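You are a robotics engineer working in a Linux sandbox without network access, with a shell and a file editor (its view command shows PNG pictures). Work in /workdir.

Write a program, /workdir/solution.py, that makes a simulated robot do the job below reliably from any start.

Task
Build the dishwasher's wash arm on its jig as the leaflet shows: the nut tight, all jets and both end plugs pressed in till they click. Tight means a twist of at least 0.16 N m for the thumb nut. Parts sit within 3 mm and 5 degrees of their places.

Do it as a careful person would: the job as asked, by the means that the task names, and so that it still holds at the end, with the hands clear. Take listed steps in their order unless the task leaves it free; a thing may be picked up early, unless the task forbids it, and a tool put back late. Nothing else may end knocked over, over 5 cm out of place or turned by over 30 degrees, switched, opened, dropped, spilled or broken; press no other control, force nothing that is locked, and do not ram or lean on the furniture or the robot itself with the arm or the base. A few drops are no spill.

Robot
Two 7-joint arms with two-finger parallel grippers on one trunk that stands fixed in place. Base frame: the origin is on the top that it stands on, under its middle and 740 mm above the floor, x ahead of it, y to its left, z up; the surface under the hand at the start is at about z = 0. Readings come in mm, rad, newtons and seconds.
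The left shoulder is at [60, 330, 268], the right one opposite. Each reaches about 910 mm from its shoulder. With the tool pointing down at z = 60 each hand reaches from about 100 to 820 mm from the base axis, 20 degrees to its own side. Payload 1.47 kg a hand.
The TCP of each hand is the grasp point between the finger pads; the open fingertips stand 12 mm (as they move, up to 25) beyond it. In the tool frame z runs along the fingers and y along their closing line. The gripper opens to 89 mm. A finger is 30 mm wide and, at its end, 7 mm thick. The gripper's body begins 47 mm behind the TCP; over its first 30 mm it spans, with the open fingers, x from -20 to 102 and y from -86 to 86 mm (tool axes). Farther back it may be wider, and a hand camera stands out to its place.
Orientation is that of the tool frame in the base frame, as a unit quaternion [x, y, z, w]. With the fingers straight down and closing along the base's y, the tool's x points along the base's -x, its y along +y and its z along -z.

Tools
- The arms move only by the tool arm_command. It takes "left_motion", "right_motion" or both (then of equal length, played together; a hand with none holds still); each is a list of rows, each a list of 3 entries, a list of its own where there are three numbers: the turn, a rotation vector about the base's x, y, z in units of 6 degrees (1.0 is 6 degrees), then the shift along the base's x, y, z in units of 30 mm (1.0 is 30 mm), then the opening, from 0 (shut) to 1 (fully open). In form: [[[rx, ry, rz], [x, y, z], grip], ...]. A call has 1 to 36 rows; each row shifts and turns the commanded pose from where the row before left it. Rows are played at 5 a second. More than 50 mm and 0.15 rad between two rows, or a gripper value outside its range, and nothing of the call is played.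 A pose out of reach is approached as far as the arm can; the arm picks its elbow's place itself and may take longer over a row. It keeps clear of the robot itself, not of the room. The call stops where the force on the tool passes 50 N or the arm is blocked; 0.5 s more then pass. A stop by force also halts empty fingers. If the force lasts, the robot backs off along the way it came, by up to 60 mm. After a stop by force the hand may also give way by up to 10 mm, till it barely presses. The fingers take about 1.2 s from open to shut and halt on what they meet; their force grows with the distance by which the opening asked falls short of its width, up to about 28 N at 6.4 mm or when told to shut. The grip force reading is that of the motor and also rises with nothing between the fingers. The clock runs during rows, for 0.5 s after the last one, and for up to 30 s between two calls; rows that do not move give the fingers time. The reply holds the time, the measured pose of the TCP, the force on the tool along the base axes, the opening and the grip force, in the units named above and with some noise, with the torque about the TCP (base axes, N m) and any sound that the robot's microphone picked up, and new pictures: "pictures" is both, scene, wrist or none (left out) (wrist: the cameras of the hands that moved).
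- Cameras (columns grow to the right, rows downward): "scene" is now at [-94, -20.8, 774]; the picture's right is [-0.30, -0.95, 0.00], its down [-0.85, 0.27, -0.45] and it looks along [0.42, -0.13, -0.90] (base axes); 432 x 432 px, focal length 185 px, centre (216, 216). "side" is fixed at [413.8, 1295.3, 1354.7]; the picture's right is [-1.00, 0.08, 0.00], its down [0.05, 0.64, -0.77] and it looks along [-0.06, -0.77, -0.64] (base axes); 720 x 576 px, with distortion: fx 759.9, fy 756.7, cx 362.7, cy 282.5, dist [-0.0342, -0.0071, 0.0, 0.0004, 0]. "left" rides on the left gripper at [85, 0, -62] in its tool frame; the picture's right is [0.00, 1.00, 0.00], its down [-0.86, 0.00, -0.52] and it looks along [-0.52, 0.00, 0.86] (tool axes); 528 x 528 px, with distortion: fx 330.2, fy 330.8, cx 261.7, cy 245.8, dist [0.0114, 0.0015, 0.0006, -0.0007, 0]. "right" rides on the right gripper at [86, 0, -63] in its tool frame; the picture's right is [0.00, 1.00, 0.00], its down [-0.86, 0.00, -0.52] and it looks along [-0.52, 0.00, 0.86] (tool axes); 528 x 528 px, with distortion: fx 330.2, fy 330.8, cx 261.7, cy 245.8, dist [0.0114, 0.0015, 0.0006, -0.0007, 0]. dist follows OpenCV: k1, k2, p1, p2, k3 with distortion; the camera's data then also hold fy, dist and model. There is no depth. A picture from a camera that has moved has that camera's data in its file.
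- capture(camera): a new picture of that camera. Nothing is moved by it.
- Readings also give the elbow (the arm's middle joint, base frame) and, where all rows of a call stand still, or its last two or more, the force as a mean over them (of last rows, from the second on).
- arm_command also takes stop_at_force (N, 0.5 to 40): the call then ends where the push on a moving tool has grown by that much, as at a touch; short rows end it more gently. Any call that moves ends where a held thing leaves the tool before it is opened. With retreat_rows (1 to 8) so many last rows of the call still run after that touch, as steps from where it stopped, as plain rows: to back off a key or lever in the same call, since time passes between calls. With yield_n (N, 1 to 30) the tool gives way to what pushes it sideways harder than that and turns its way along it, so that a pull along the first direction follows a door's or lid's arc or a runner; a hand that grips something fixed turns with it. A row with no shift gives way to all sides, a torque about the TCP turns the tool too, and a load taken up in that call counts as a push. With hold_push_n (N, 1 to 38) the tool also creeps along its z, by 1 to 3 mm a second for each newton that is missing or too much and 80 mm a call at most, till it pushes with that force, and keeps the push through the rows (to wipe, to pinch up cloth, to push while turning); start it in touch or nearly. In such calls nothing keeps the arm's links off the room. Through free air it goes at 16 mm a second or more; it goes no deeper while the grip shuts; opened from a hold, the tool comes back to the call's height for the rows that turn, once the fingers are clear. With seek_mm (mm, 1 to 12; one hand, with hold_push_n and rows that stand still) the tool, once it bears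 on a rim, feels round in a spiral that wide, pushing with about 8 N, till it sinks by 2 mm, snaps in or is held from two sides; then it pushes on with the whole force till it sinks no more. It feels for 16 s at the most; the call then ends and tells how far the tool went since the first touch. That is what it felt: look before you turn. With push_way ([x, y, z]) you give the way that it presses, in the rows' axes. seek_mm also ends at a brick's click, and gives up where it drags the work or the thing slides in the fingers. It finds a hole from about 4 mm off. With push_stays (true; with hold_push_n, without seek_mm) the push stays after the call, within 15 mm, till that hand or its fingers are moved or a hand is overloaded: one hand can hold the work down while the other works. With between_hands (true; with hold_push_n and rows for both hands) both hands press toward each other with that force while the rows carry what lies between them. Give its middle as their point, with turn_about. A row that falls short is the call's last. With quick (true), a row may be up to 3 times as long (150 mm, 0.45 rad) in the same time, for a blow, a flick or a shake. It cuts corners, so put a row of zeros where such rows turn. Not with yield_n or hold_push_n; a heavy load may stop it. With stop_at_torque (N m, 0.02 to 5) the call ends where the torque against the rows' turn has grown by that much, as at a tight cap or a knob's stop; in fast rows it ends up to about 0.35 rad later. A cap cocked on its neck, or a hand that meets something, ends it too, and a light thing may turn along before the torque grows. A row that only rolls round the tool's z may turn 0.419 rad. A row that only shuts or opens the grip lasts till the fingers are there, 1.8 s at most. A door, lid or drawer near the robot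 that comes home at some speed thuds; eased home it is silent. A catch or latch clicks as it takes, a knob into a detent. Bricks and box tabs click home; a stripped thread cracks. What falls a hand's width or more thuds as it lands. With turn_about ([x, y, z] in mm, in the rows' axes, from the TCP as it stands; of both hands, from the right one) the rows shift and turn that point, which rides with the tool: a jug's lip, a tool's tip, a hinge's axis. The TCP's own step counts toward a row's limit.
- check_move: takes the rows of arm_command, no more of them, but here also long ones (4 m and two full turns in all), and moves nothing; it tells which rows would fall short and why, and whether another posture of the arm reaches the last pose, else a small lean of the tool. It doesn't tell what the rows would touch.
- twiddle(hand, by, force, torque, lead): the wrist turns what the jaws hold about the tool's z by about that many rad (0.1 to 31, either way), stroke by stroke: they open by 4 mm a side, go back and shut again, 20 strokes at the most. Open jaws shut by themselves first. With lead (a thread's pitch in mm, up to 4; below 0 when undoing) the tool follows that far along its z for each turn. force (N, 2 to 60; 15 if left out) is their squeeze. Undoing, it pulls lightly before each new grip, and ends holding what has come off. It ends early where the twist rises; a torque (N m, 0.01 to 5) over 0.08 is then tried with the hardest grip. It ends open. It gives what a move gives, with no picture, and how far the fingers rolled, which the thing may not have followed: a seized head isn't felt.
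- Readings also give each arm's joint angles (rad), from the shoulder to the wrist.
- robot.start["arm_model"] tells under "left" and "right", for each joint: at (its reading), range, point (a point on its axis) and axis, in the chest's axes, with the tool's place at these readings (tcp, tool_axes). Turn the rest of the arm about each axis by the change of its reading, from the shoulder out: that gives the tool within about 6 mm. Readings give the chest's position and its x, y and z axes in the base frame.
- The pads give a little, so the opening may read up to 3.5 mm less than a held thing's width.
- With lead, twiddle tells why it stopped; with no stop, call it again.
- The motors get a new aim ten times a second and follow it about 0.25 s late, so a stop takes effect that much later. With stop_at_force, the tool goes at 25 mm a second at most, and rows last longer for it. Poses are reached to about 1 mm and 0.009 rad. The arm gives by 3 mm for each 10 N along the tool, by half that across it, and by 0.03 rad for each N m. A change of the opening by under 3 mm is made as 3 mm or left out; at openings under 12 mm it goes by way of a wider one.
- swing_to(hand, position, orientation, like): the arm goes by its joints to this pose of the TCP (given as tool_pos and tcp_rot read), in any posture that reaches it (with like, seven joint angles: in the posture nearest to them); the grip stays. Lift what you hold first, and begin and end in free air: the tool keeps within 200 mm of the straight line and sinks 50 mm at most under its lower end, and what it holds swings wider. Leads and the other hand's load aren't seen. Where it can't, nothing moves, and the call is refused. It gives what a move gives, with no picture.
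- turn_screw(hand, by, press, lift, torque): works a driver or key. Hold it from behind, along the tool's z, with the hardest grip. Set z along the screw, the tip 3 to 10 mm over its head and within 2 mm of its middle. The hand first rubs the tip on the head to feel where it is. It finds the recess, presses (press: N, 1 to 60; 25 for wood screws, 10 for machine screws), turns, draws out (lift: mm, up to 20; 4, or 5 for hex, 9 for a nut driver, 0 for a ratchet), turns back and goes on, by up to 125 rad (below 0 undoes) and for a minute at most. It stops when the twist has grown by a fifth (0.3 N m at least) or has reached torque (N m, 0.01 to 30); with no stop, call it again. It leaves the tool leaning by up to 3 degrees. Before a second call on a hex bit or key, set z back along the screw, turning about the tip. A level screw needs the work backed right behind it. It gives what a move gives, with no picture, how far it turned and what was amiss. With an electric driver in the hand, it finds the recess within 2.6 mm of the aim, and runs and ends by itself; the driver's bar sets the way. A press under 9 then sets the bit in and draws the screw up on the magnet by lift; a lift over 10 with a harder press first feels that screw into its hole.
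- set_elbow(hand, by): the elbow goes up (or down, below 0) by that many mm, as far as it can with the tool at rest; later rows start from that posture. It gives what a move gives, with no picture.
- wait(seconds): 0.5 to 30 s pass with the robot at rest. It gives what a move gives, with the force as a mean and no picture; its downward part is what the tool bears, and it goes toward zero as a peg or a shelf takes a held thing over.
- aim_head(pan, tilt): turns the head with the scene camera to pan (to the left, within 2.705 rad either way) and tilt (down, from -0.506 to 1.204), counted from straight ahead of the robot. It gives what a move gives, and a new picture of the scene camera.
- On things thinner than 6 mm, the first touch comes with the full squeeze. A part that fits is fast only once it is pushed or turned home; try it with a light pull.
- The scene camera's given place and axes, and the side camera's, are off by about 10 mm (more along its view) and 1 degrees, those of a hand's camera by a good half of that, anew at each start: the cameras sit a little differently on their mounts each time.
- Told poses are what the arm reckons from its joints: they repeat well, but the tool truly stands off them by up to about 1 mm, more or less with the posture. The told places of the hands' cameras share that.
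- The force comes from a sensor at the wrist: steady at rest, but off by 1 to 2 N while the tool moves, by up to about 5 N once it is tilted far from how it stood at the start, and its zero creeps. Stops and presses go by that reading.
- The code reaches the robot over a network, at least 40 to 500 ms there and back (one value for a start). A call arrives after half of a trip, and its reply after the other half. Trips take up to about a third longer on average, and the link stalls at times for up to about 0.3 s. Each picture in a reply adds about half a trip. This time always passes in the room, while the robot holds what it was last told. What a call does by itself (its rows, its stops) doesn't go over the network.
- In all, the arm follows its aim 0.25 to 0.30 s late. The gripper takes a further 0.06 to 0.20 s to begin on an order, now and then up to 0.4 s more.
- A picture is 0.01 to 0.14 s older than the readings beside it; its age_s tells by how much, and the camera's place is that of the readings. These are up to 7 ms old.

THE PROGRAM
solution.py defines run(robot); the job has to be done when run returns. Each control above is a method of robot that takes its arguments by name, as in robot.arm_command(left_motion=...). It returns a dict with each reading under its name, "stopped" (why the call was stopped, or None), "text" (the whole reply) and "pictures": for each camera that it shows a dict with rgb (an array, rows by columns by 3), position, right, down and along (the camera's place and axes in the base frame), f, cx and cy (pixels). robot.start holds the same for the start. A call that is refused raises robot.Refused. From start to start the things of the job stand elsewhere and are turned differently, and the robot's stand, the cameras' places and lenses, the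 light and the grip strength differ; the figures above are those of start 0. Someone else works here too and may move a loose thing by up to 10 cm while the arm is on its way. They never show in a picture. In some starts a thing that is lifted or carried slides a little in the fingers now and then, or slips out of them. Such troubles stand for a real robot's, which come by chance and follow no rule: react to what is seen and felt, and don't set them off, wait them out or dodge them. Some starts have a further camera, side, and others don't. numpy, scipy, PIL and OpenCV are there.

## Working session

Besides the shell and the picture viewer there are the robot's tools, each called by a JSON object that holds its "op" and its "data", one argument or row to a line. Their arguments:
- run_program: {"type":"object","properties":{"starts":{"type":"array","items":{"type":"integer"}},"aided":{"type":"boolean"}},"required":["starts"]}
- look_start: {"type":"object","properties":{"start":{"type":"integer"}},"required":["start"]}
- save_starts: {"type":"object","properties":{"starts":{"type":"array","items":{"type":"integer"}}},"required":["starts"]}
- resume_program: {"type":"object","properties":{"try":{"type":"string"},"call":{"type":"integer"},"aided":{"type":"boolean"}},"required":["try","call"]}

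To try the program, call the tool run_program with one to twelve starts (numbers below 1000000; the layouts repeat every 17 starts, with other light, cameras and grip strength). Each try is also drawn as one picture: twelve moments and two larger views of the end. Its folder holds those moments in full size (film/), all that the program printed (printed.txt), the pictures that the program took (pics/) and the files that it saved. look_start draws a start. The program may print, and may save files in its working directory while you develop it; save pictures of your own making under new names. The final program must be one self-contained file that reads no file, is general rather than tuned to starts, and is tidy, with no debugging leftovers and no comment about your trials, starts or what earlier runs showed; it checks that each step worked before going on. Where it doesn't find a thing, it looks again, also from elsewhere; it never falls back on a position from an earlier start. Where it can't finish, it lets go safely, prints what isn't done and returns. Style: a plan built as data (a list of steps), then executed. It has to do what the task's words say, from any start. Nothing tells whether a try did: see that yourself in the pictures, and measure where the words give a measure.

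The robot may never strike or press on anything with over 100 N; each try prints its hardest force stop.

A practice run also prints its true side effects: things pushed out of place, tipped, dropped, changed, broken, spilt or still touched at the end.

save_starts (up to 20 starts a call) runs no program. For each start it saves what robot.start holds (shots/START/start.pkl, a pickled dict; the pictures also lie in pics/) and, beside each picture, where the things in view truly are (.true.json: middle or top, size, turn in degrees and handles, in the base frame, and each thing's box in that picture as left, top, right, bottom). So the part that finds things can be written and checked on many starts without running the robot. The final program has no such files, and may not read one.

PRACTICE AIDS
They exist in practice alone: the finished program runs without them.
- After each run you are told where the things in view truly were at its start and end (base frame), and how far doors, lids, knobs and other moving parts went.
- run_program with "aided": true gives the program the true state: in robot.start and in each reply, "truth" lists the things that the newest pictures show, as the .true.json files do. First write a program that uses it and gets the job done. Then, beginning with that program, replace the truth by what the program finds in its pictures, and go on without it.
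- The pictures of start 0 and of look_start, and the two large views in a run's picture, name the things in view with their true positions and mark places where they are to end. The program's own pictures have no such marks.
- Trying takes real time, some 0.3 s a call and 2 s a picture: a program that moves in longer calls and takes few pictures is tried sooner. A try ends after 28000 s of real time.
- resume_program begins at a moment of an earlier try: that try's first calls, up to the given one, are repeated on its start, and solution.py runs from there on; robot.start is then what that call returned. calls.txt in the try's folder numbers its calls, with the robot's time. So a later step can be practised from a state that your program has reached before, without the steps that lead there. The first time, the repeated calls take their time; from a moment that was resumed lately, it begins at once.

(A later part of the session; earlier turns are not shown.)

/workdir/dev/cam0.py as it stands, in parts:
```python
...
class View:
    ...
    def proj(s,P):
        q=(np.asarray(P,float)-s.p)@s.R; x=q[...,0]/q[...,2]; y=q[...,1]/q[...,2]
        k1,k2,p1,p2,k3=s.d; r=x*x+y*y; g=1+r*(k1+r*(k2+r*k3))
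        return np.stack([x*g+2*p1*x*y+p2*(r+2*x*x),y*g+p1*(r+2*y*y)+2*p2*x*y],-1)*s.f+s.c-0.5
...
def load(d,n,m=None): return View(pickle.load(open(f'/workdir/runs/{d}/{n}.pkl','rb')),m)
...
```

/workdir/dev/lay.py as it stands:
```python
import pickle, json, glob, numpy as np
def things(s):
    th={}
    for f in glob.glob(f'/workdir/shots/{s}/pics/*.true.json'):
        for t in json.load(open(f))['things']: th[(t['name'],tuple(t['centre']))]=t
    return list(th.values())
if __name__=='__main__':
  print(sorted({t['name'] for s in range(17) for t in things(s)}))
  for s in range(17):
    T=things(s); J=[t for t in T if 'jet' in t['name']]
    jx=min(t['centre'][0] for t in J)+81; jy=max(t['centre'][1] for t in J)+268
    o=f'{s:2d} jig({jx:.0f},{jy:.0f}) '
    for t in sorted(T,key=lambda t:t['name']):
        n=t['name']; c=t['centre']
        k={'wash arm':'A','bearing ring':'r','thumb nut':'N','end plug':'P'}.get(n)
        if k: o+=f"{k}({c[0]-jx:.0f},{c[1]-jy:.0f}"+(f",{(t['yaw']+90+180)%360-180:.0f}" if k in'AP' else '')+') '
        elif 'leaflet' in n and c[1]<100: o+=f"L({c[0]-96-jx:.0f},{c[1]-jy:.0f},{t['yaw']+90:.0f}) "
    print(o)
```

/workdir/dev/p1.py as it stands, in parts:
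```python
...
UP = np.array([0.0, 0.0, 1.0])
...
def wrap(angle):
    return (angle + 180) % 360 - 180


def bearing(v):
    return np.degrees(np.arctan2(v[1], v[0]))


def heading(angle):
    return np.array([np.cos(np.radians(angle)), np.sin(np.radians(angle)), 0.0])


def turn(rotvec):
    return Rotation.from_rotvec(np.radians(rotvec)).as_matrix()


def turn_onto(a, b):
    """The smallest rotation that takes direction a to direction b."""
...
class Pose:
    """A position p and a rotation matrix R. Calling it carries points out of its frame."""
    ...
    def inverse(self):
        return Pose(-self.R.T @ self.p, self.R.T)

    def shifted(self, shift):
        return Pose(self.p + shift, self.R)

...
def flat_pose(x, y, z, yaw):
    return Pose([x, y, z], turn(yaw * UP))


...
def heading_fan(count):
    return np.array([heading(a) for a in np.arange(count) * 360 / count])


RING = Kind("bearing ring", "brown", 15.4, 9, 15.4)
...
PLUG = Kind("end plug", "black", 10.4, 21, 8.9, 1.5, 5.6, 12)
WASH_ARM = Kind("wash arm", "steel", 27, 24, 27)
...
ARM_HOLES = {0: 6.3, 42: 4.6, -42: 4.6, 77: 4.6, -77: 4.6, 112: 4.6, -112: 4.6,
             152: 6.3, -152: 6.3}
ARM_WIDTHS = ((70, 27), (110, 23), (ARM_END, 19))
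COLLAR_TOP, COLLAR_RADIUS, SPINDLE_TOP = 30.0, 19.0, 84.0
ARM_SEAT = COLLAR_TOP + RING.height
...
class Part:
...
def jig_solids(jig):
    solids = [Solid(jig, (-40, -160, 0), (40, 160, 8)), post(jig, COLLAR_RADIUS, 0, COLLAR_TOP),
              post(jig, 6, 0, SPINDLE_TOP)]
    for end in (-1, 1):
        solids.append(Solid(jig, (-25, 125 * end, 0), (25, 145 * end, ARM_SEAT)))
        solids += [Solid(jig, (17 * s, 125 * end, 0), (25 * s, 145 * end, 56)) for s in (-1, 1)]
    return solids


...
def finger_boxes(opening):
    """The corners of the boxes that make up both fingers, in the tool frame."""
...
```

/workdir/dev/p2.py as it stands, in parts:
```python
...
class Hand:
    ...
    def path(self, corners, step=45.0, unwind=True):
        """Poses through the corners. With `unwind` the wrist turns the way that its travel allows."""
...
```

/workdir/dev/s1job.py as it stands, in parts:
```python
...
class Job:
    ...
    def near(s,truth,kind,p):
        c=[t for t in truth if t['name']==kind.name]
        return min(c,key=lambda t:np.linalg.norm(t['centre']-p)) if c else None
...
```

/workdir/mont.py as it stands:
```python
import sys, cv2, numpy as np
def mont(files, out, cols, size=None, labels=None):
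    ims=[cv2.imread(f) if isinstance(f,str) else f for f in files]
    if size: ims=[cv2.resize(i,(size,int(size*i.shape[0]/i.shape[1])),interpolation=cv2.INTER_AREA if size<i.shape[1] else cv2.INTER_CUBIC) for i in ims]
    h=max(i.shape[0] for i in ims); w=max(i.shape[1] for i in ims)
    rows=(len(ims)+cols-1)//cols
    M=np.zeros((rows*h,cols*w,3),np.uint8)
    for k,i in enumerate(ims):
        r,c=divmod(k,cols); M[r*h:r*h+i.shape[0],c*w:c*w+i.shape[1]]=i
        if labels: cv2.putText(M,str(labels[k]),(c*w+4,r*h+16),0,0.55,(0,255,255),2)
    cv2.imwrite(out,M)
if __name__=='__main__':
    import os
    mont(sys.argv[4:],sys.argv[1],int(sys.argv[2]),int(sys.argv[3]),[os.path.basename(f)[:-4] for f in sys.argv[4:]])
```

View /workdir/v/a.png

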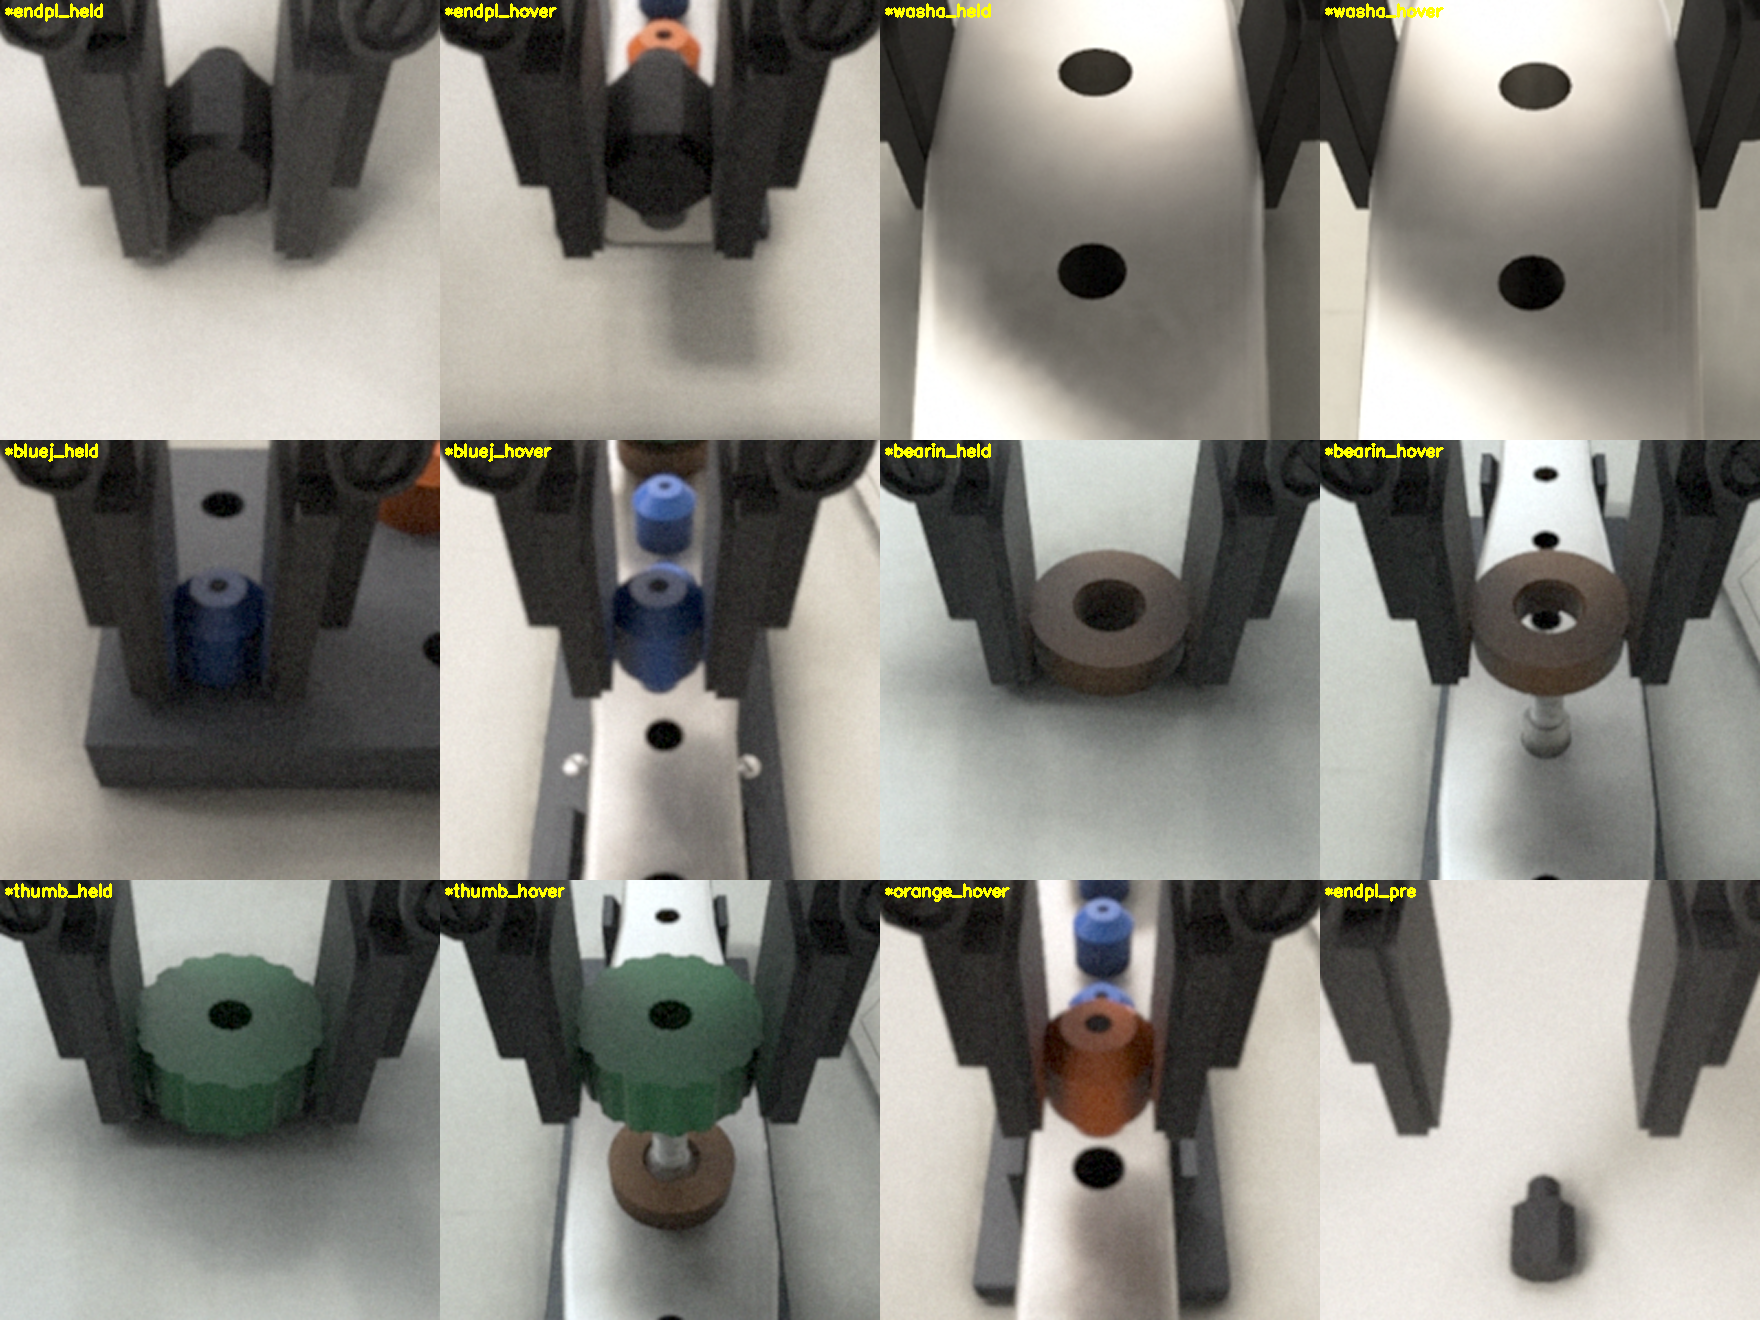

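```bash
cd /workdir && cat > dev/colstat.py <<'E'
import sys,glob,pickle,cv2,numpy as np
sys.path.insert(0,'/workdir/dev')
from cam0 import View
from collections import defaultdict
S=defaultdict(list); W=[]
for f in sorted(glob.glob('runs/008_*/*.pkl')+glob.glob('runs/012_*/*_pre.pkl')):
    d=pickle.load(open(f,'rb')); v=View(d); im=cv2.GaussianBlur(d['rgb'].astype(np.float32),(0,0),0.8)
    g=im.mean(2); lo,hi=np.percentile(g,[60,90]); white=np.median(im[(g>=lo)&(g<=hi)],0); W.append(white); im/=white
    S['finger'].append(np.median(im[490:520,20:60].reshape(-1,3),0))
    for t in d['truth']:
        if t['name'] in('bearing ring','thumb nut','blue jet','orange jet','end plug') and 'box' in t:
            c=np.array(t['centre']); 
            if 'jet' in t['name']: c[2]+=4
            uv=v.proj(c); r=330/np.linalg.norm(c-v.p)*{'bearing ring':13,'thumb nut':15}.get(t['name'],7)
            if not(20<uv[0]<508 and 20<uv[1]<290): continue
            y,x=np.mgrid[:528,:528]; m=np.hypot(x-uv[0],y-uv[1])<r
            px=im[m]; S[t['name']].append(np.median(px,0))
print('white',np.percentile(W,[0,50,100],axis=0).round())
np.set_printoptions(precision=2,suppress=True,linewidth=150)
for k,a in S.items():
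    a=np.array(a); s=a.sum(1)+0.15
    print(k,len(a)); 
    for n,x in (('lum',a.mean(1)),('r-b',(a[:,0]-a[:,2])/s),('g-rb',(a[:,1]-(a[:,0]+a[:,2])/2)/s),('r-g',(a[:,0]-a[:,1])/s)): print('   ',n,np.percentile(x,[2,10,50,90,98]))
E
python3 dev/colstat.py
```

```text
white [[124. 124. 118.]
 [184. 179. 164.]
 [255. 255. 254.]]
finger 214
    lum [0.06 0.07 0.12 0.99 1.25]
    r-b [-0.02 -0.02 -0.    0.01  0.02]
    g-rb [-0.01 -0.01 -0.    0.    0.  ]
    r-g [-0.01 -0.01  0.    0.01  0.01]
```

```bash
cd /workdir && sed -i "s/ and 'box' in t//" dev/colstat.py && python3 dev/colstat.py
```

```text
white [[124. 124. 118.]
 [184. 179. 164.]
 [255. 255. 254.]]
finger 214
    lum [0.06 0.07 0.12 0.99 1.25]
    r-b [-0.02 -0.02 -0.    0.01  0.02]
    g-rb [-0.01 -0.01 -0.    0.    0.  ]
    r-g [-0.01 -0.01  0.    0.01  0.01]
bearing ring 69
    lum [0.27 0.35 0.4  0.5  0.57]
    r-b [0.11 0.13 0.18 0.21 0.23]
    g-rb [-0.03 -0.03 -0.02 -0.02 -0.01]
    r-g [0.08 0.09 0.11 0.13 0.14]
thumb nut 29
    lum [0.31 0.33 0.35 0.42 0.52]
    r-b [-0.1  -0.1  -0.09 -0.07 -0.06]
    g-rb [0.13 0.17 0.2  0.22 0.23]
    r-g [-0.28 -0.27 -0.24 -0.2  -0.16]
end plug 73
    lum [0.11 0.12 0.18 0.24 0.34]
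    r-b [-0.03 -0.03 -0.01  0.    0.01]
    g-rb [-0.01 -0.01 -0.01 -0.    0.  ]
    r-g [-0.01 -0.01 -0.    0.01  0.01]
blue jet 277
    lum [0.16 0.25 0.38 0.52 0.57]
    r-b [-0.39 -0.38 -0.32 -0.19 -0.15]
    g-rb [-0.09 -0.09 -0.08 -0.02 -0.  ]
    r-g [-0.12 -0.11 -0.09 -0.05 -0.03]
orange jet 117
    lum [0.24 0.35 0.5  0.62 0.73]
    r-b [0.28 0.33 0.45 0.49 0.5 ]
    g-rb [-0.11 -0.11 -0.1  -0.08 -0.05]
    r-g [0.21 0.24 0.32 0.35 0.35]
```

```bash
cd /workdir && cat > dev/p3.py <<'E'
# --------------------------------------------------------------------------------------- vision

def corners(low, high):
    return np.array(list(itertools.product(*zip(low, high))), float)


def disc(radius, z=0.0):
    return radius * heading_fan(32) + z * UP


class View:
    """A picture from a hand's camera, balanced so that the work top is white."""

    def __init__(self, picture, tool, width, mount):
        u, _, vt = np.linalg.svd(np.array([picture[k] for k in ("right", "down", "along")]).T)
        self.told, self.tool = Pose(picture["position"], u @ vt), tool
        self.focal = np.array([picture["f"], picture.get("fy", picture["f"])])
        self.centre = np.array([picture["cx"], picture["cy"]]) - 0.5
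        self.lens = np.array(picture.get("dist", np.zeros(5)), float)
        rgb = cv2.GaussianBlur(picture["rgb"].astype(np.float32), (0, 0), 0.8)
        grey = rgb.mean(2)
        low, high = np.percentile(grey, [60, 90])
        rgb /= np.median(rgb[(grey >= low) & (grey <= high)], 0)
        red, green, blue = np.moveaxis(rgb, 2, 0)
        self.light = rgb.mean(2)
        self.warmth = (red - blue) / (3 * self.light + 0.15)
        self.greenness = (green - (red + blue) / 2) / (3 * self.light + 0.15)
        self.ground = cv2.morphologyEx(self.light, cv2.MORPH_CLOSE, np.ones((71, 71), np.uint8))
        self.remount(mount)
        boxes = finger_boxes(width) + [((-20, -52, -70), (37, 52, -47))]
        self.fingers = self.paint([tool(corners(*box)) for box in boxes], 4 if mount.any() else 16)

    def remount(self, mount):
        """Corrects the camera's told place by a shift and a turn in its own axes."""
        self.camera = self.told * Pose(mount[:3], turn(mount[3:6]))
        self.local = self.camera.inverse()

    def distort(self, flat):
        k1, k2, p1, p2, k3 = self.lens
        x, y = np.clip(flat[..., 0], -1.2, 1.2), np.clip(flat[..., 1], -1.2, 1.2)
        r = x * x + y * y
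        radial = r * (k1 + r * (k2 + r * k3))
        return np.stack([x * radial + 2 * p1 * x * y + p2 * (r + 2 * x * x),
                         y * radial + p1 * (r + 2 * y * y) + 2 * p2 * x * y], -1)

    def project(self, points):
        q = self.local(points)
        flat = q[..., :2] / np.maximum(q[..., 2:], 5)
        return (flat + self.distort(flat)) * self.focal + self.centre

    def on_level(self, pixels, z):
        """Where the rays through the pixels meet a level plane."""
        flat = seen = (np.asarray(pixels, float) - self.centre) / self.focal
        for _ in range(4):
            flat = seen - self.distort(flat)
        ray = np.concatenate([flat, np.ones_like(flat[..., :1])], -1) @ self.camera.R.T
        return self.camera.p + ray * (z - self.camera.p[2]) / np.minimum(ray[..., 2:], -0.05)

    def paint(self, pieces, grow=0):
        """The pixels that convex pieces cover."""
        mask = np.zeros(self.light.shape, np.uint8)
        for piece in pieces:
            hull = cv2.convexHull(np.round(self.project(piece) * 4).astype(np.int32))
            cv2.fillConvexPoly(mask, hull, 1, shift=2)
        brush = cv2.getStructuringElement(cv2.MORPH_ELLIPSE, (2 * grow + 1, 2 * grow + 1))
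        return cv2.dilate(mask, brush) > 0

    def shows(self, pixels, hidden):
        """Which of the pixels lie in the picture and are not hidden."""
        limit = np.array(hidden.shape[::-1]) - 4
        column, row = np.clip(np.round(pixels), 0, limit).astype(int).T
        return ((pixels > 3) & (pixels < limit)).all(-1) & ~hidden[row, column]

    def evidence(self, colour):
        """An image that is positive on things of this colour."""
        if colour == "black":
            return 0.45 - self.light / np.maximum(self.ground, 0.7)
        return {"blue": np.minimum(-self.warmth - 0.11, 0.2 - 4 * self.greenness),
                "orange": self.warmth - 0.2, "brown": self.warmth - 0.075,
                "green": self.greenness - 0.065}[colour]


def blobs(mask, smallest):
    """The box (left, top, width, height), middle and pixels of each patch in a mask."""
    _, labels, stats, middles = cv2.connectedComponentsWithStats(mask.astype(np.uint8))
    return [(stats[k, :4], middles[k], labels == k)
            for k in range(1, len(stats)) if stats[k, 4] >= smallest]


def outline(view, pieces, pose):
    """Points of a model that lie on its outline in a view, with the outward normals there."""
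    flats = [view.project(pose(piece)).astype(np.float32) for piece in pieces]
    hulls = [cv2.convexHull(flat, returnPoints=False)[:, 0] for flat in flats]
    anchors, normals = [], []
    for piece, flat, hull in zip(pieces, flats, hulls):
        others = [f[h] for f, h in zip(flats, hulls) if f is not flat]
        for a, b in zip(hull, np.roll(hull, -1)):
            edge = flat[b] - flat[a]
            normal = np.array([edge[1], -edge[0]]) / (np.linalg.norm(edge) + 1e-6)
            normal *= np.sign(normal @ (flat[a] - flat.mean(0)))
            count = min(int(np.linalg.norm(edge) / 3) + 1, 30)
            for k in (np.arange(count) + 0.5) / count:
                pixel = tuple(map(float, flat[a] + k * edge))
                if all(cv2.pointPolygonTest(other, pixel, True) < -1.5 for other in others):
                    anchors.append(piece[a] + k * (piece[b] - piece[a]))
                    normals.append(normal)
    return np.reshape(anchors, (-1, 3)), np.reshape(normals, (-1, 2))


def steepest_fall(image, pixels, normals, reach):
    """Along each normal, the nearby point where the image falls most steeply."""
    steps = np.arange(-reach - 1, reach + 1.01, 0.25)
    line = pixels[:, None] + steps[None, :, None] * normals[:, None]
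    values = map_coordinates(image, [line[..., 1], line[..., 0]], order=1, mode="nearest")
    fall = values[:, :-8] - values[:, 8:]
    peak = np.maximum(fall - 0.7 * fall.max(1, keepdims=True), 0) + 1e-9
    peak *= np.abs(np.arange(fall.shape[1]) - fall.argmax(1)[:, None]) <= 5
    return pixels + normals * (peak @ steps[4:-4] / peak.sum(1))[:, None]


def fit_outline(sights, pieces, pose_of, start, reaches=(4, 2, 2), spread=30.0):
    """Fits a model to the edges in some views.

    Each sight is a view, an image that is high inside the model, and the pixels to ignore.
    `pose_of` gives the model's pose for some values, which begin at `start` and are expected
    within `spread` of zero. Returns the values and the share of the outline that agrees.
    """
    values, agreement = np.array(start, float), 0.0
    for reach in reaches:
        marks, total = [], 0
        for view, image, hidden in sights:
            anchors, normals = outline(view, pieces, pose_of(values))
            pixels = view.project(pose_of(values)(anchors))
            seen = view.shows(pixels + 2 * normals, hidden) & view.shows(pixels - 2 * normals, hidden)
            total += len(anchors)
            if seen.sum() >= 6:
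                marks.append((view, anchors[seen], normals[seen],
                              steepest_fall(image, pixels[seen], normals[seen], reach)))
        if not marks:
            return values, 0.0

        def misfit(x):
            pose = pose_of(x)
            return np.concatenate([((view.project(pose(anchors)) - edges) * normals).sum(1)
                                   for view, anchors, normals, edges in marks] + [x / spread])

        result = least_squares(misfit, values, loss="cauchy", f_scale=0.6, max_nfev=25)
        values = result.x
        agreement = (np.abs(result.fun[:-len(values)]) < 1.0).sum() / total
    return values, agreement


def sight_hole(view, pose, radius, hidden, reaches=(3, 2)):
    """The true middle of a dark hole that is expected in the xy plane of a pose, or None."""
    values, agreement = fit_outline([(view, -view.light, hidden)], [disc(radius)],
                                    lambda x: pose * Pose([*x, 0]), [0, 0], reaches)
    return pose([*values, 0]) if agreement > 0.7 else None


# The wash arm is known by its row of holes.

def hole_pose(arm, y):
    return arm * Pose([0, y, WASH_ARM.height])


def find_wash_arm(view, level, near=None):
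    """Looks for the wash arm lying at a level. Returns its pose and the pixel of each hole seen."""
    top, spots = level + WASH_ARM.height, []
    for (_, _, width, height), middle, pixels in blobs((view.light < 0.55 * view.ground) & ~view.fingers, 15):
        spot, right, down = view.on_level(middle + [[0, 0], [1, 0], [0, 1]], top)
        area = pixels.sum() * np.linalg.norm(np.cross(right - spot, down - spot))
        if 35 < area < 190 and pixels.sum() > 0.55 * width * height:
            spots.append(spot)
    spots, rows = np.reshape(spots, (-1, 3)), np.array(sorted(ARM_HOLES))
    best, best_score = None, 3.4 if near else 6.0
    for a, b in itertools.combinations(spots, 2):
        a, b = (a, b) if a[1] < b[1] else (b, a)
        length = np.linalg.norm(b - a)
        for first, last in itertools.combinations(rows, 2):
            if last - first < 100 or abs(length / (last - first) - 1) > 0.06:
                continue
            holes = a + (rows[:, None] - first) * (b - a) / (last - first)
            if near and np.linalg.norm((holes[4] - near.p)[:2]) > 20:
                continue
            gaps = np.linalg.norm(holes[:, None] - spots, axis=2)
            score = np.maximum(1 - (gaps.min(1) / 4) ** 2, 0).sum() - abs(length / (last - first) - 1)
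            if score > best_score:
                best, best_score = (flat_pose(*holes[4, :2], level, bearing(b - a) - 90), gaps), score
    if best is None:
        return None, {}
    pose, gaps = best
    if near and pose.R[:, 1] @ near.R[:, 1] < 0:
        pose, gaps = pose * Pose(R=turn(180 * UP)), gaps[::-1]
    seen = {}
    for y, gap in zip(rows, gaps):
        if gap.min() < 4:
            middle = sight_hole(view, Pose(spots[gap.argmin()]), ARM_HOLES[y], view.fingers)
            if middle is not None:
                seen[y] = view.project(middle)
    return (pose, seen) if len(seen) >= 3 else (None, {})


def adjust(sightings, arm, mount, free_mount):
    """Fits the wash arm's pose, and the camera's mount if it is free, to the holes seen.

    Returns the pose, the mount and the typical misfit in pixels.
    """
    def unpack(x):
        return (flat_pose(*(arm.p + x[:3]), bearing(arm.R[:, 0]) + x[3]),
                x[4:] if free_mount else mount)

    def misfit(x):
        pose, mounted = unpack(x)
        parts = [x[2:3] * (0.2 if free_mount else 20), x[4:7] / 30, x[7:] / 3]
        for view, seen in sightings:
            view.remount(mounted)
            holes = pose([[0, y, WASH_ARM.height] for y in seen])
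            parts.append((view.project(holes) - list(seen.values())).ravel())
        return np.concatenate(parts)

    start = np.concatenate([np.zeros(4), mount if free_mount else []])
    best = least_squares(misfit, start, loss="soft_l1", f_scale=0.5).x
    return *unpack(best), np.percentile(np.abs(misfit(best)), 75)


# The jig is a dark plate with a bright collar in its middle.

JIG_PIECES = [corners((-40, -160, 0), (40, 160, PLATE_TOP))] + [
    corners((-25, 125 * end, 0), (25, 145 * end, 56)) for end in (-1, 1)]
SPINDLE_PIECES = [np.concatenate([disc(radius, bottom), disc(radius, top)]) for radius, bottom, top
                  in ((COLLAR_RADIUS, COLLAR_TOP - 0.5, COLLAR_TOP), (7, COLLAR_TOP, SPINDLE_TOP))]


def find_jig(views, around):
    """The jig's pose from several views of the place around a point, or None."""
    step, ticks = 2.0, np.arange(-400, 401, 2.0)
    grid = np.stack(np.meshgrid(around[0] + ticks, around[1] + ticks, [PLATE_TOP]), -1)[:, :, 0]
    votes, count = np.zeros(grid.shape[:2], np.float32), np.zeros(grid.shape[:2], np.float32)
    for view in views:
        pixels = view.project(grid.reshape(-1, 3))
        seen = view.shows(pixels, view.fingers).reshape(votes.shape)
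        light = map_coordinates(view.light, pixels.T[::-1], order=0).reshape(votes.shape)
        votes += seen * np.where(light < 0.42, 1, -1)
        count += seen
    votes /= np.maximum(count, 1)
    offsets = np.stack(np.meshgrid(*[np.arange(-180, 181, step)] * 2, [0]), -1)[:, :, 0]
    found = []
    for yaw in range(-90, 90, 3):
        x, y, _ = np.abs(np.moveaxis(offsets @ turn(yaw * UP), 2, 0))
        plate = (x < 40) & (y < 160) & (np.hypot(x, y) > 28)
        pattern = (plate / plate.sum() - ((x < 54) & (y < 174) & ((x > 44) | (y > 164))) / 5000)
        _, score, _, (column, row) = cv2.minMaxLoc(cv2.filter2D(votes, -1, pattern.astype(np.float32)))
        found.append((score, flat_pose(*grid[row, column, :2], 0, yaw)))
    score, jig = max(found, key=lambda pair: pair[0])
    if score < 0.9:
        return None
    moved, _ = fit_outline([(view, -view.light, view.fingers) for view in views], JIG_PIECES[:1],
                           lambda x: jig * flat_pose(x[0], x[1], 0, x[2]), [0, 0, 0], (8, 4, 2))
    jig = jig * flat_pose(moved[0], moved[1], 0, moved[2])
    sights = [(view, view.light, view.fingers | view.paint([jig(SPINDLE_PIECES[1])], 1)) for view in views]
    moved, agreement = fit_outline(sights, SPINDLE_PIECES[:1], lambda x: jig * Pose(x), [0, 0, 0])
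    return jig * Pose(moved) if agreement > 0.3 else None


# The leaflet is known by its pictures of a blue and an orange jet, which stand side by side.

ICON_HEIGHT, ICON_GAP = 108.0, 84.0
ICON_FROM_FOOT = np.array([55.0, 146.0, 0.0])


def find_leaflet(views):
    """The pose of the middle of the leaflet's lower edge, or None."""
    found = []
    for view in views:
        rim = cv2.dilate(view.fingers.astype(np.uint8), np.ones((5, 5), np.uint8)) > 0
        rim[:3], rim[-3:], rim[:, :3], rim[:, -3:] = True, True, True, True
        icons = [[view.on_level(middle, ICON_HEIGHT)
                  for (_, _, width, height), middle, pixels in blobs((view.evidence(colour) > 0.03) & ~view.fingers, 120)
                  if not (pixels & rim).any() and pixels.sum() > 0.5 * width * height]
                 for colour in ("blue", "orange")]
        for blue, orange in itertools.product(*icons):
            yaw = wrap(bearing(blue - orange) - 90)
            if abs(np.linalg.norm(blue - orange) - ICON_GAP) < 7 and abs(yaw) < 35:
                found.append([*(blue - turn(yaw * UP) @ ICON_FROM_FOOT)[:2], 0, yaw])
    return flat_pose(*np.median(found, 0)) if found else None


# Small parts are known by their colour and outline.

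def resting_poses(kind):
    """The ways in which a part can rest on a level surface at the origin, each with a handicap."""
    yield Pose(kind.stem * UP), 0.03 if kind is PLUG else 0.0
    if kind.stem:
        yield Pose(kind.height * UP, turn([180, 0, 0])), 0.03
    for yaw in range(0, 360 if kind.stem else 180, 15):
        yield Pose(kind.radius * UP, turn_onto(UP, heading(yaw))), 0.0 if kind is PLUG else 0.03


def find_parts(view, kind, hidden, rests):
    """The parts of one kind that a view shows, as (match, pose), the best match first.

    `rests(pose)` gives the poses, at other heights, in which such a part could stand there.
    """
    image, pieces, found = view.evidence(kind.colour), kind.pieces(), []
    mask = cv2.morphologyEx(((image > 0) & ~hidden).astype(np.uint8), cv2.MORPH_OPEN, np.ones((3, 3), np.uint8))
    for (left, top, width, height), middle, pixels in blobs(mask, 50):
        size = view.focal[0] * 2 * kind.radius / view.local(view.on_level(middle, 10))[2]
        warmth = np.median(view.warmth[pixels])
        if not 0.5 < max(width, height) / size < 2.8 or (kind is RING and warmth > 0.3):
            continue
        contours, _ = cv2.findContours(pixels.astype(np.uint8), cv2.RETR_EXTERNAL, cv2.CHAIN_APPROX_SIMPLE)
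        filled = cv2.drawContours(np.zeros_like(mask), contours, -1, 1, -1) > 0
        margin = int(1.5 * size) + 4
        window = np.s_[max(top - margin, 0):top + height + margin, max(left - margin, 0):left + width + margin]
        votes = np.where(filled, 1, np.where(hidden, 0, -1))[window].astype(np.float32)

        def match(pose):
            model = view.paint([pose(piece) for piece in pieces]) & ~hidden
            return (model & filled).sum() / (model | filled).sum()

        def slid_onto_blob(pose):
            """The pose moved along its level to where its outline covers the blob best."""
            centre = Part(kind, pose).middle
            pose = pose.shifted(view.on_level(middle, centre[2]) - centre)
            model = view.paint([pose(piece) for piece in pieces])[window].astype(np.float32)
            shift = int(0.5 * size) + 1
            scores = cv2.matchTemplate(np.pad(votes, shift), model, cv2.TM_CCORR)
            best = np.array(cv2.minMaxLoc(scores)[3]) - shift
            return pose.shifted(view.on_level(middle + best, centre[2]) - view.on_level(middle, centre[2]))

        trials = []
        for pose, handicap in resting_poses(kind):
            for level, holds in rests(pose):
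                trial = slid_onto_blob(pose.shifted(level * UP))
                if holds(trial):
                    trials.append((match(trial) - handicap, trial))
        if not trials:
            continue
        rough = max(trials, key=lambda pair: pair[0])[1]

        def pose_of(x):
            return Pose(rough.p + [x[0], x[1], 0], turn(x[2] * UP) @ rough.R)

        pose = pose_of(fit_outline([(view, image, hidden)], pieces, pose_of, [0, 0, 0], (3, 2, 2))[0])
        shown = view.paint([pose(piece) for piece in pieces])
        found.append((match(pose) * min(1.0, 0.4 + (shown & ~hidden).sum() / (shown.sum() + 1)), pose))
    return sorted(found, key=lambda pair: -pair[0])

E
python3 - <<'E'
s=open('dev/p1.py').read()
s=s.replace("COLLAR_TOP, COLLAR_RADIUS, SPINDLE_TOP = 30.0, 19.0, 84.0","PLATE_TOP, COLLAR_TOP, COLLAR_RADIUS, SPINDLE_TOP = 10.0, 30.0, 19.0, 84.0").replace("(40, 160, 8)","(40, 160, PLATE_TOP)")
open('dev/p1.py','w').write(s)
E
cat > dev/t0.py <<'E'
import sys,pickle,glob,time,os
sys.path.insert(0,'/workdir'); sys.path.insert(0,'/workdir/dev')
for f in ('p1','p2','p3'): exec(compile(open(f'/workdir/dev/{f}.py').read(),f,'exec'))
from mont import mont
import lay
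np.set_printoptions(precision=2,suppress=True,linewidth=170)
def load(f,mount=np.zeros(6)):
    d=pickle.load(open(f,'rb')); v=View(d,Pose(d['tool_pos'],Rotation.from_quat(d['tcp_rot']).as_matrix()),d['width'],mount); v.rgb=d['rgb']; v.truth=d.get('truth'); return v
def show(v,masks=(),gamma=0.7):
    im=(255*(v.rgb[:,:,::-1]/255.)**gamma).astype(np.uint8).copy()
    for m,c in zip(masks,[(0,255,255),(0,0,255),(0,255,0),(255,0,255),(255,255,0)]*9):
        cv2.drawContours(im,cv2.findContours(m.astype(np.uint8),cv2.RETR_LIST,cv2.CHAIN_APPROX_NONE)[0],-1,c,1)
    return cv2.rotate(im,cv2.ROTATE_180)
E
cat > dev/t1.py <<'E'
from t0 import *
M={}
for s in (1,3,6,8,9,12,13,15):
    t=time.time(); d=f'/workdir/runs/008_start{s}'; T=lay.things(s)
    S={n:load(f'{d}/{n}.pkl') for n in 's0 s1 s2 s3 c0 c1 c2 c3'.split()}
    arm,seen=find_wash_arm(S['s2'],0)
    if arm is None: print(s,'no arm'); continue
    sg=[(v,find_wash_arm(v,0,arm)[1]) for v in S.values()]
    pose,mount,res=adjust([x for x in sg if x[1]],arm,np.zeros(6),True)
    A=[x for x in T if x['name']=='wash arm'][0]
    print(s,[len(x[1]) for x in sg],'err',pose.p-[*A['centre'][:2],0],round((bearing(pose.R[:,0])-A['yaw'])%180-90,1),'mount',mount,'res %.2f'%res)
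    S={n:load(f'{d}/{n}.pkl',mount) for n in S}; M[s]=mount
    jig=find_jig(list(S.values()),pose.p)
    print('   jig',None if jig is None else (jig.p,round(bearing(jig.R[:,0]),2)),'t %.1f'%(time.time()-t))
    L=[x for x in T if 'leaflet' in x['name'] and x['centre'][1]<100][0]; foot=flat_pose(*L['centre'][:2],0,L['yaw']+90)*Pose([-96,0,0])
    o=[]
    for c in('blue','orange'):
      for n in ('s3',):
        v=S[n]
        for box,mid,px in blobs((v.evidence(c)>0.03)&~v.fingers,150):
            sheet=foot*Pose(R=turn([0,27,0])); r=v.on_level(mid,0)-v.camera.p; k=(sheet.p-v.camera.p)@sheet.R[:,0]/(r@sheet.R[:,0]); q=foot.inverse()(v.camera.p+k*r)
            if abs(q[1])<210 and q[2]>0: o.append((c[0],q.round(),int(px.sum())))
    f=find_leaflet(list(S.values())); print('   ',*o,'|',None if f is None else ((foot.inverse()*f).p,round(bearing((foot.inverse()*f).R[:,0]),1)))
pickle.dump(M,open('/workdir/dev/mounts.pkl','wb'))
E
cd dev && python3 t1.py
```

```text
1 [0, 0, 9, 3, 9, 6, 9, 6] err [ 0.33  0.21 -0.39] 0.1 mount [ 0.27 -5.02 -9.83 -0.59 -0.4  -0.13] res 0.11
   jig (array([ 379.99, -199.71,   -0.39]), np.float64(0.03)) t 1.6
    ('b', array([ 59., 134., 116.]), 220) | None
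3 [0, 6, 9, 0, 6, 6, 6, 9] err [ 0.5  -0.16 -2.43] -0.3 mount [ 0.87 -0.27 -1.24  0.58  0.06  0.35] res 0.30
   jig (array([ 330.  , -200.06,   -2.13]), np.float64(-0.05)) t 1.6
    ('o', array([ 59.,  54., 115.]), 256) | (array([13.08, -7.74,  0.  ]), np.float64(-0.1))
6 [0, 4, 9, 9, 7, 9, 7, 9] err [ 0.78  0.55 -0.44] 0.2 mount [-0.18 -5.68  0.22  0.06 -0.17 -0.08] res 0.16
   jig (array([ 380.61, -249.59,   -0.13]), np.float64(0.07)) t 1.6
    ('b', array([ 60., 136., 117.]), 214) ('o', array([ 59.,  57., 116.]), 225) | (array([14.91, -7.95,  0.  ]), np.float64(-0.6))
8 [0, 0, 9, 3, 7, 9, 7, 9] err [ 0.2  -0.3  -0.79] 0.0 mount [ 1.73  5.33 -2.38 -0.21  0.2   0.33] res 0.18
   jig (array([ 379.92, -250.23,   -0.61]), np.float64(-0.07)) t 1.6
    ('b', array([ 59., 135., 116.]), 205) ('o', array([ 59.,  55., 116.]), 214) | (array([ 13.3 , -10.78,   0.  ]), np.float64(0.0))
9 [0, 4, 9, 9, 9, 9, 8, 9] err [ 0.55 -0.79 -0.59] 0.4 mount [ 0.    0.29 -1.69 -0.48  0.42 -0.26] res 0.18
   jig (array([ 380.45, -200.51,   -0.12]), np.float64(-0.11)) t 1.7
    ('b', array([ 59., 134., 116.]), 231) ('o', array([ 59.,  54., 116.]), 258) | (array([13.88, -8.79,  0.  ]), np.float64(-0.0))
12 [0, 0, 9, 4, 9, 9, 8, 8] err [-0.09  0.03 -0.56] -0.1 mount [ 0.92  0.73  9.29  0.06 -0.26 -0.22] res 0.16
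   jig (array([ 379.55, -250.38,   -0.29]), np.float64(-0.05)) t 1.4
    ('b', array([ 59., 135., 116.]), 231) ('o', array([ 59.,  56., 116.]), 248) | (array([13.2 , -7.86,  0.  ]), np.float64(-0.6))
13 [0, 5, 9, 0, 7, 9, 8, 9] err [ 0.26 -0.52 -0.35] 0.1 mount [ 1.96  6.87 -7.66 -0.13 -0.28  0.46] res 0.12
   jig (array([ 329.97, -200.04,   -0.02]), np.float64(-0.04)) t 1.4
    ('b', array([ 59., 135., 117.]), 242) ('o', array([ 59.,  56., 116.]), 258) | (array([12.4, -8.3,  0. ]), np.float64(-0.6))
15 [0, 3, 9, 8, 7, 9, 7, 8] err [ 0.63  1.25 -1.1 ] -0.2 mount [-1.29 -4.08 -5.7  -0.23  0.    0.21] res 0.23
   jig (array([ 380.31, -248.96,   -0.79]), np.float64(-0.08)) t 1.5
    ('o', array([ 59.,  55., 116.]), 213) | None
```

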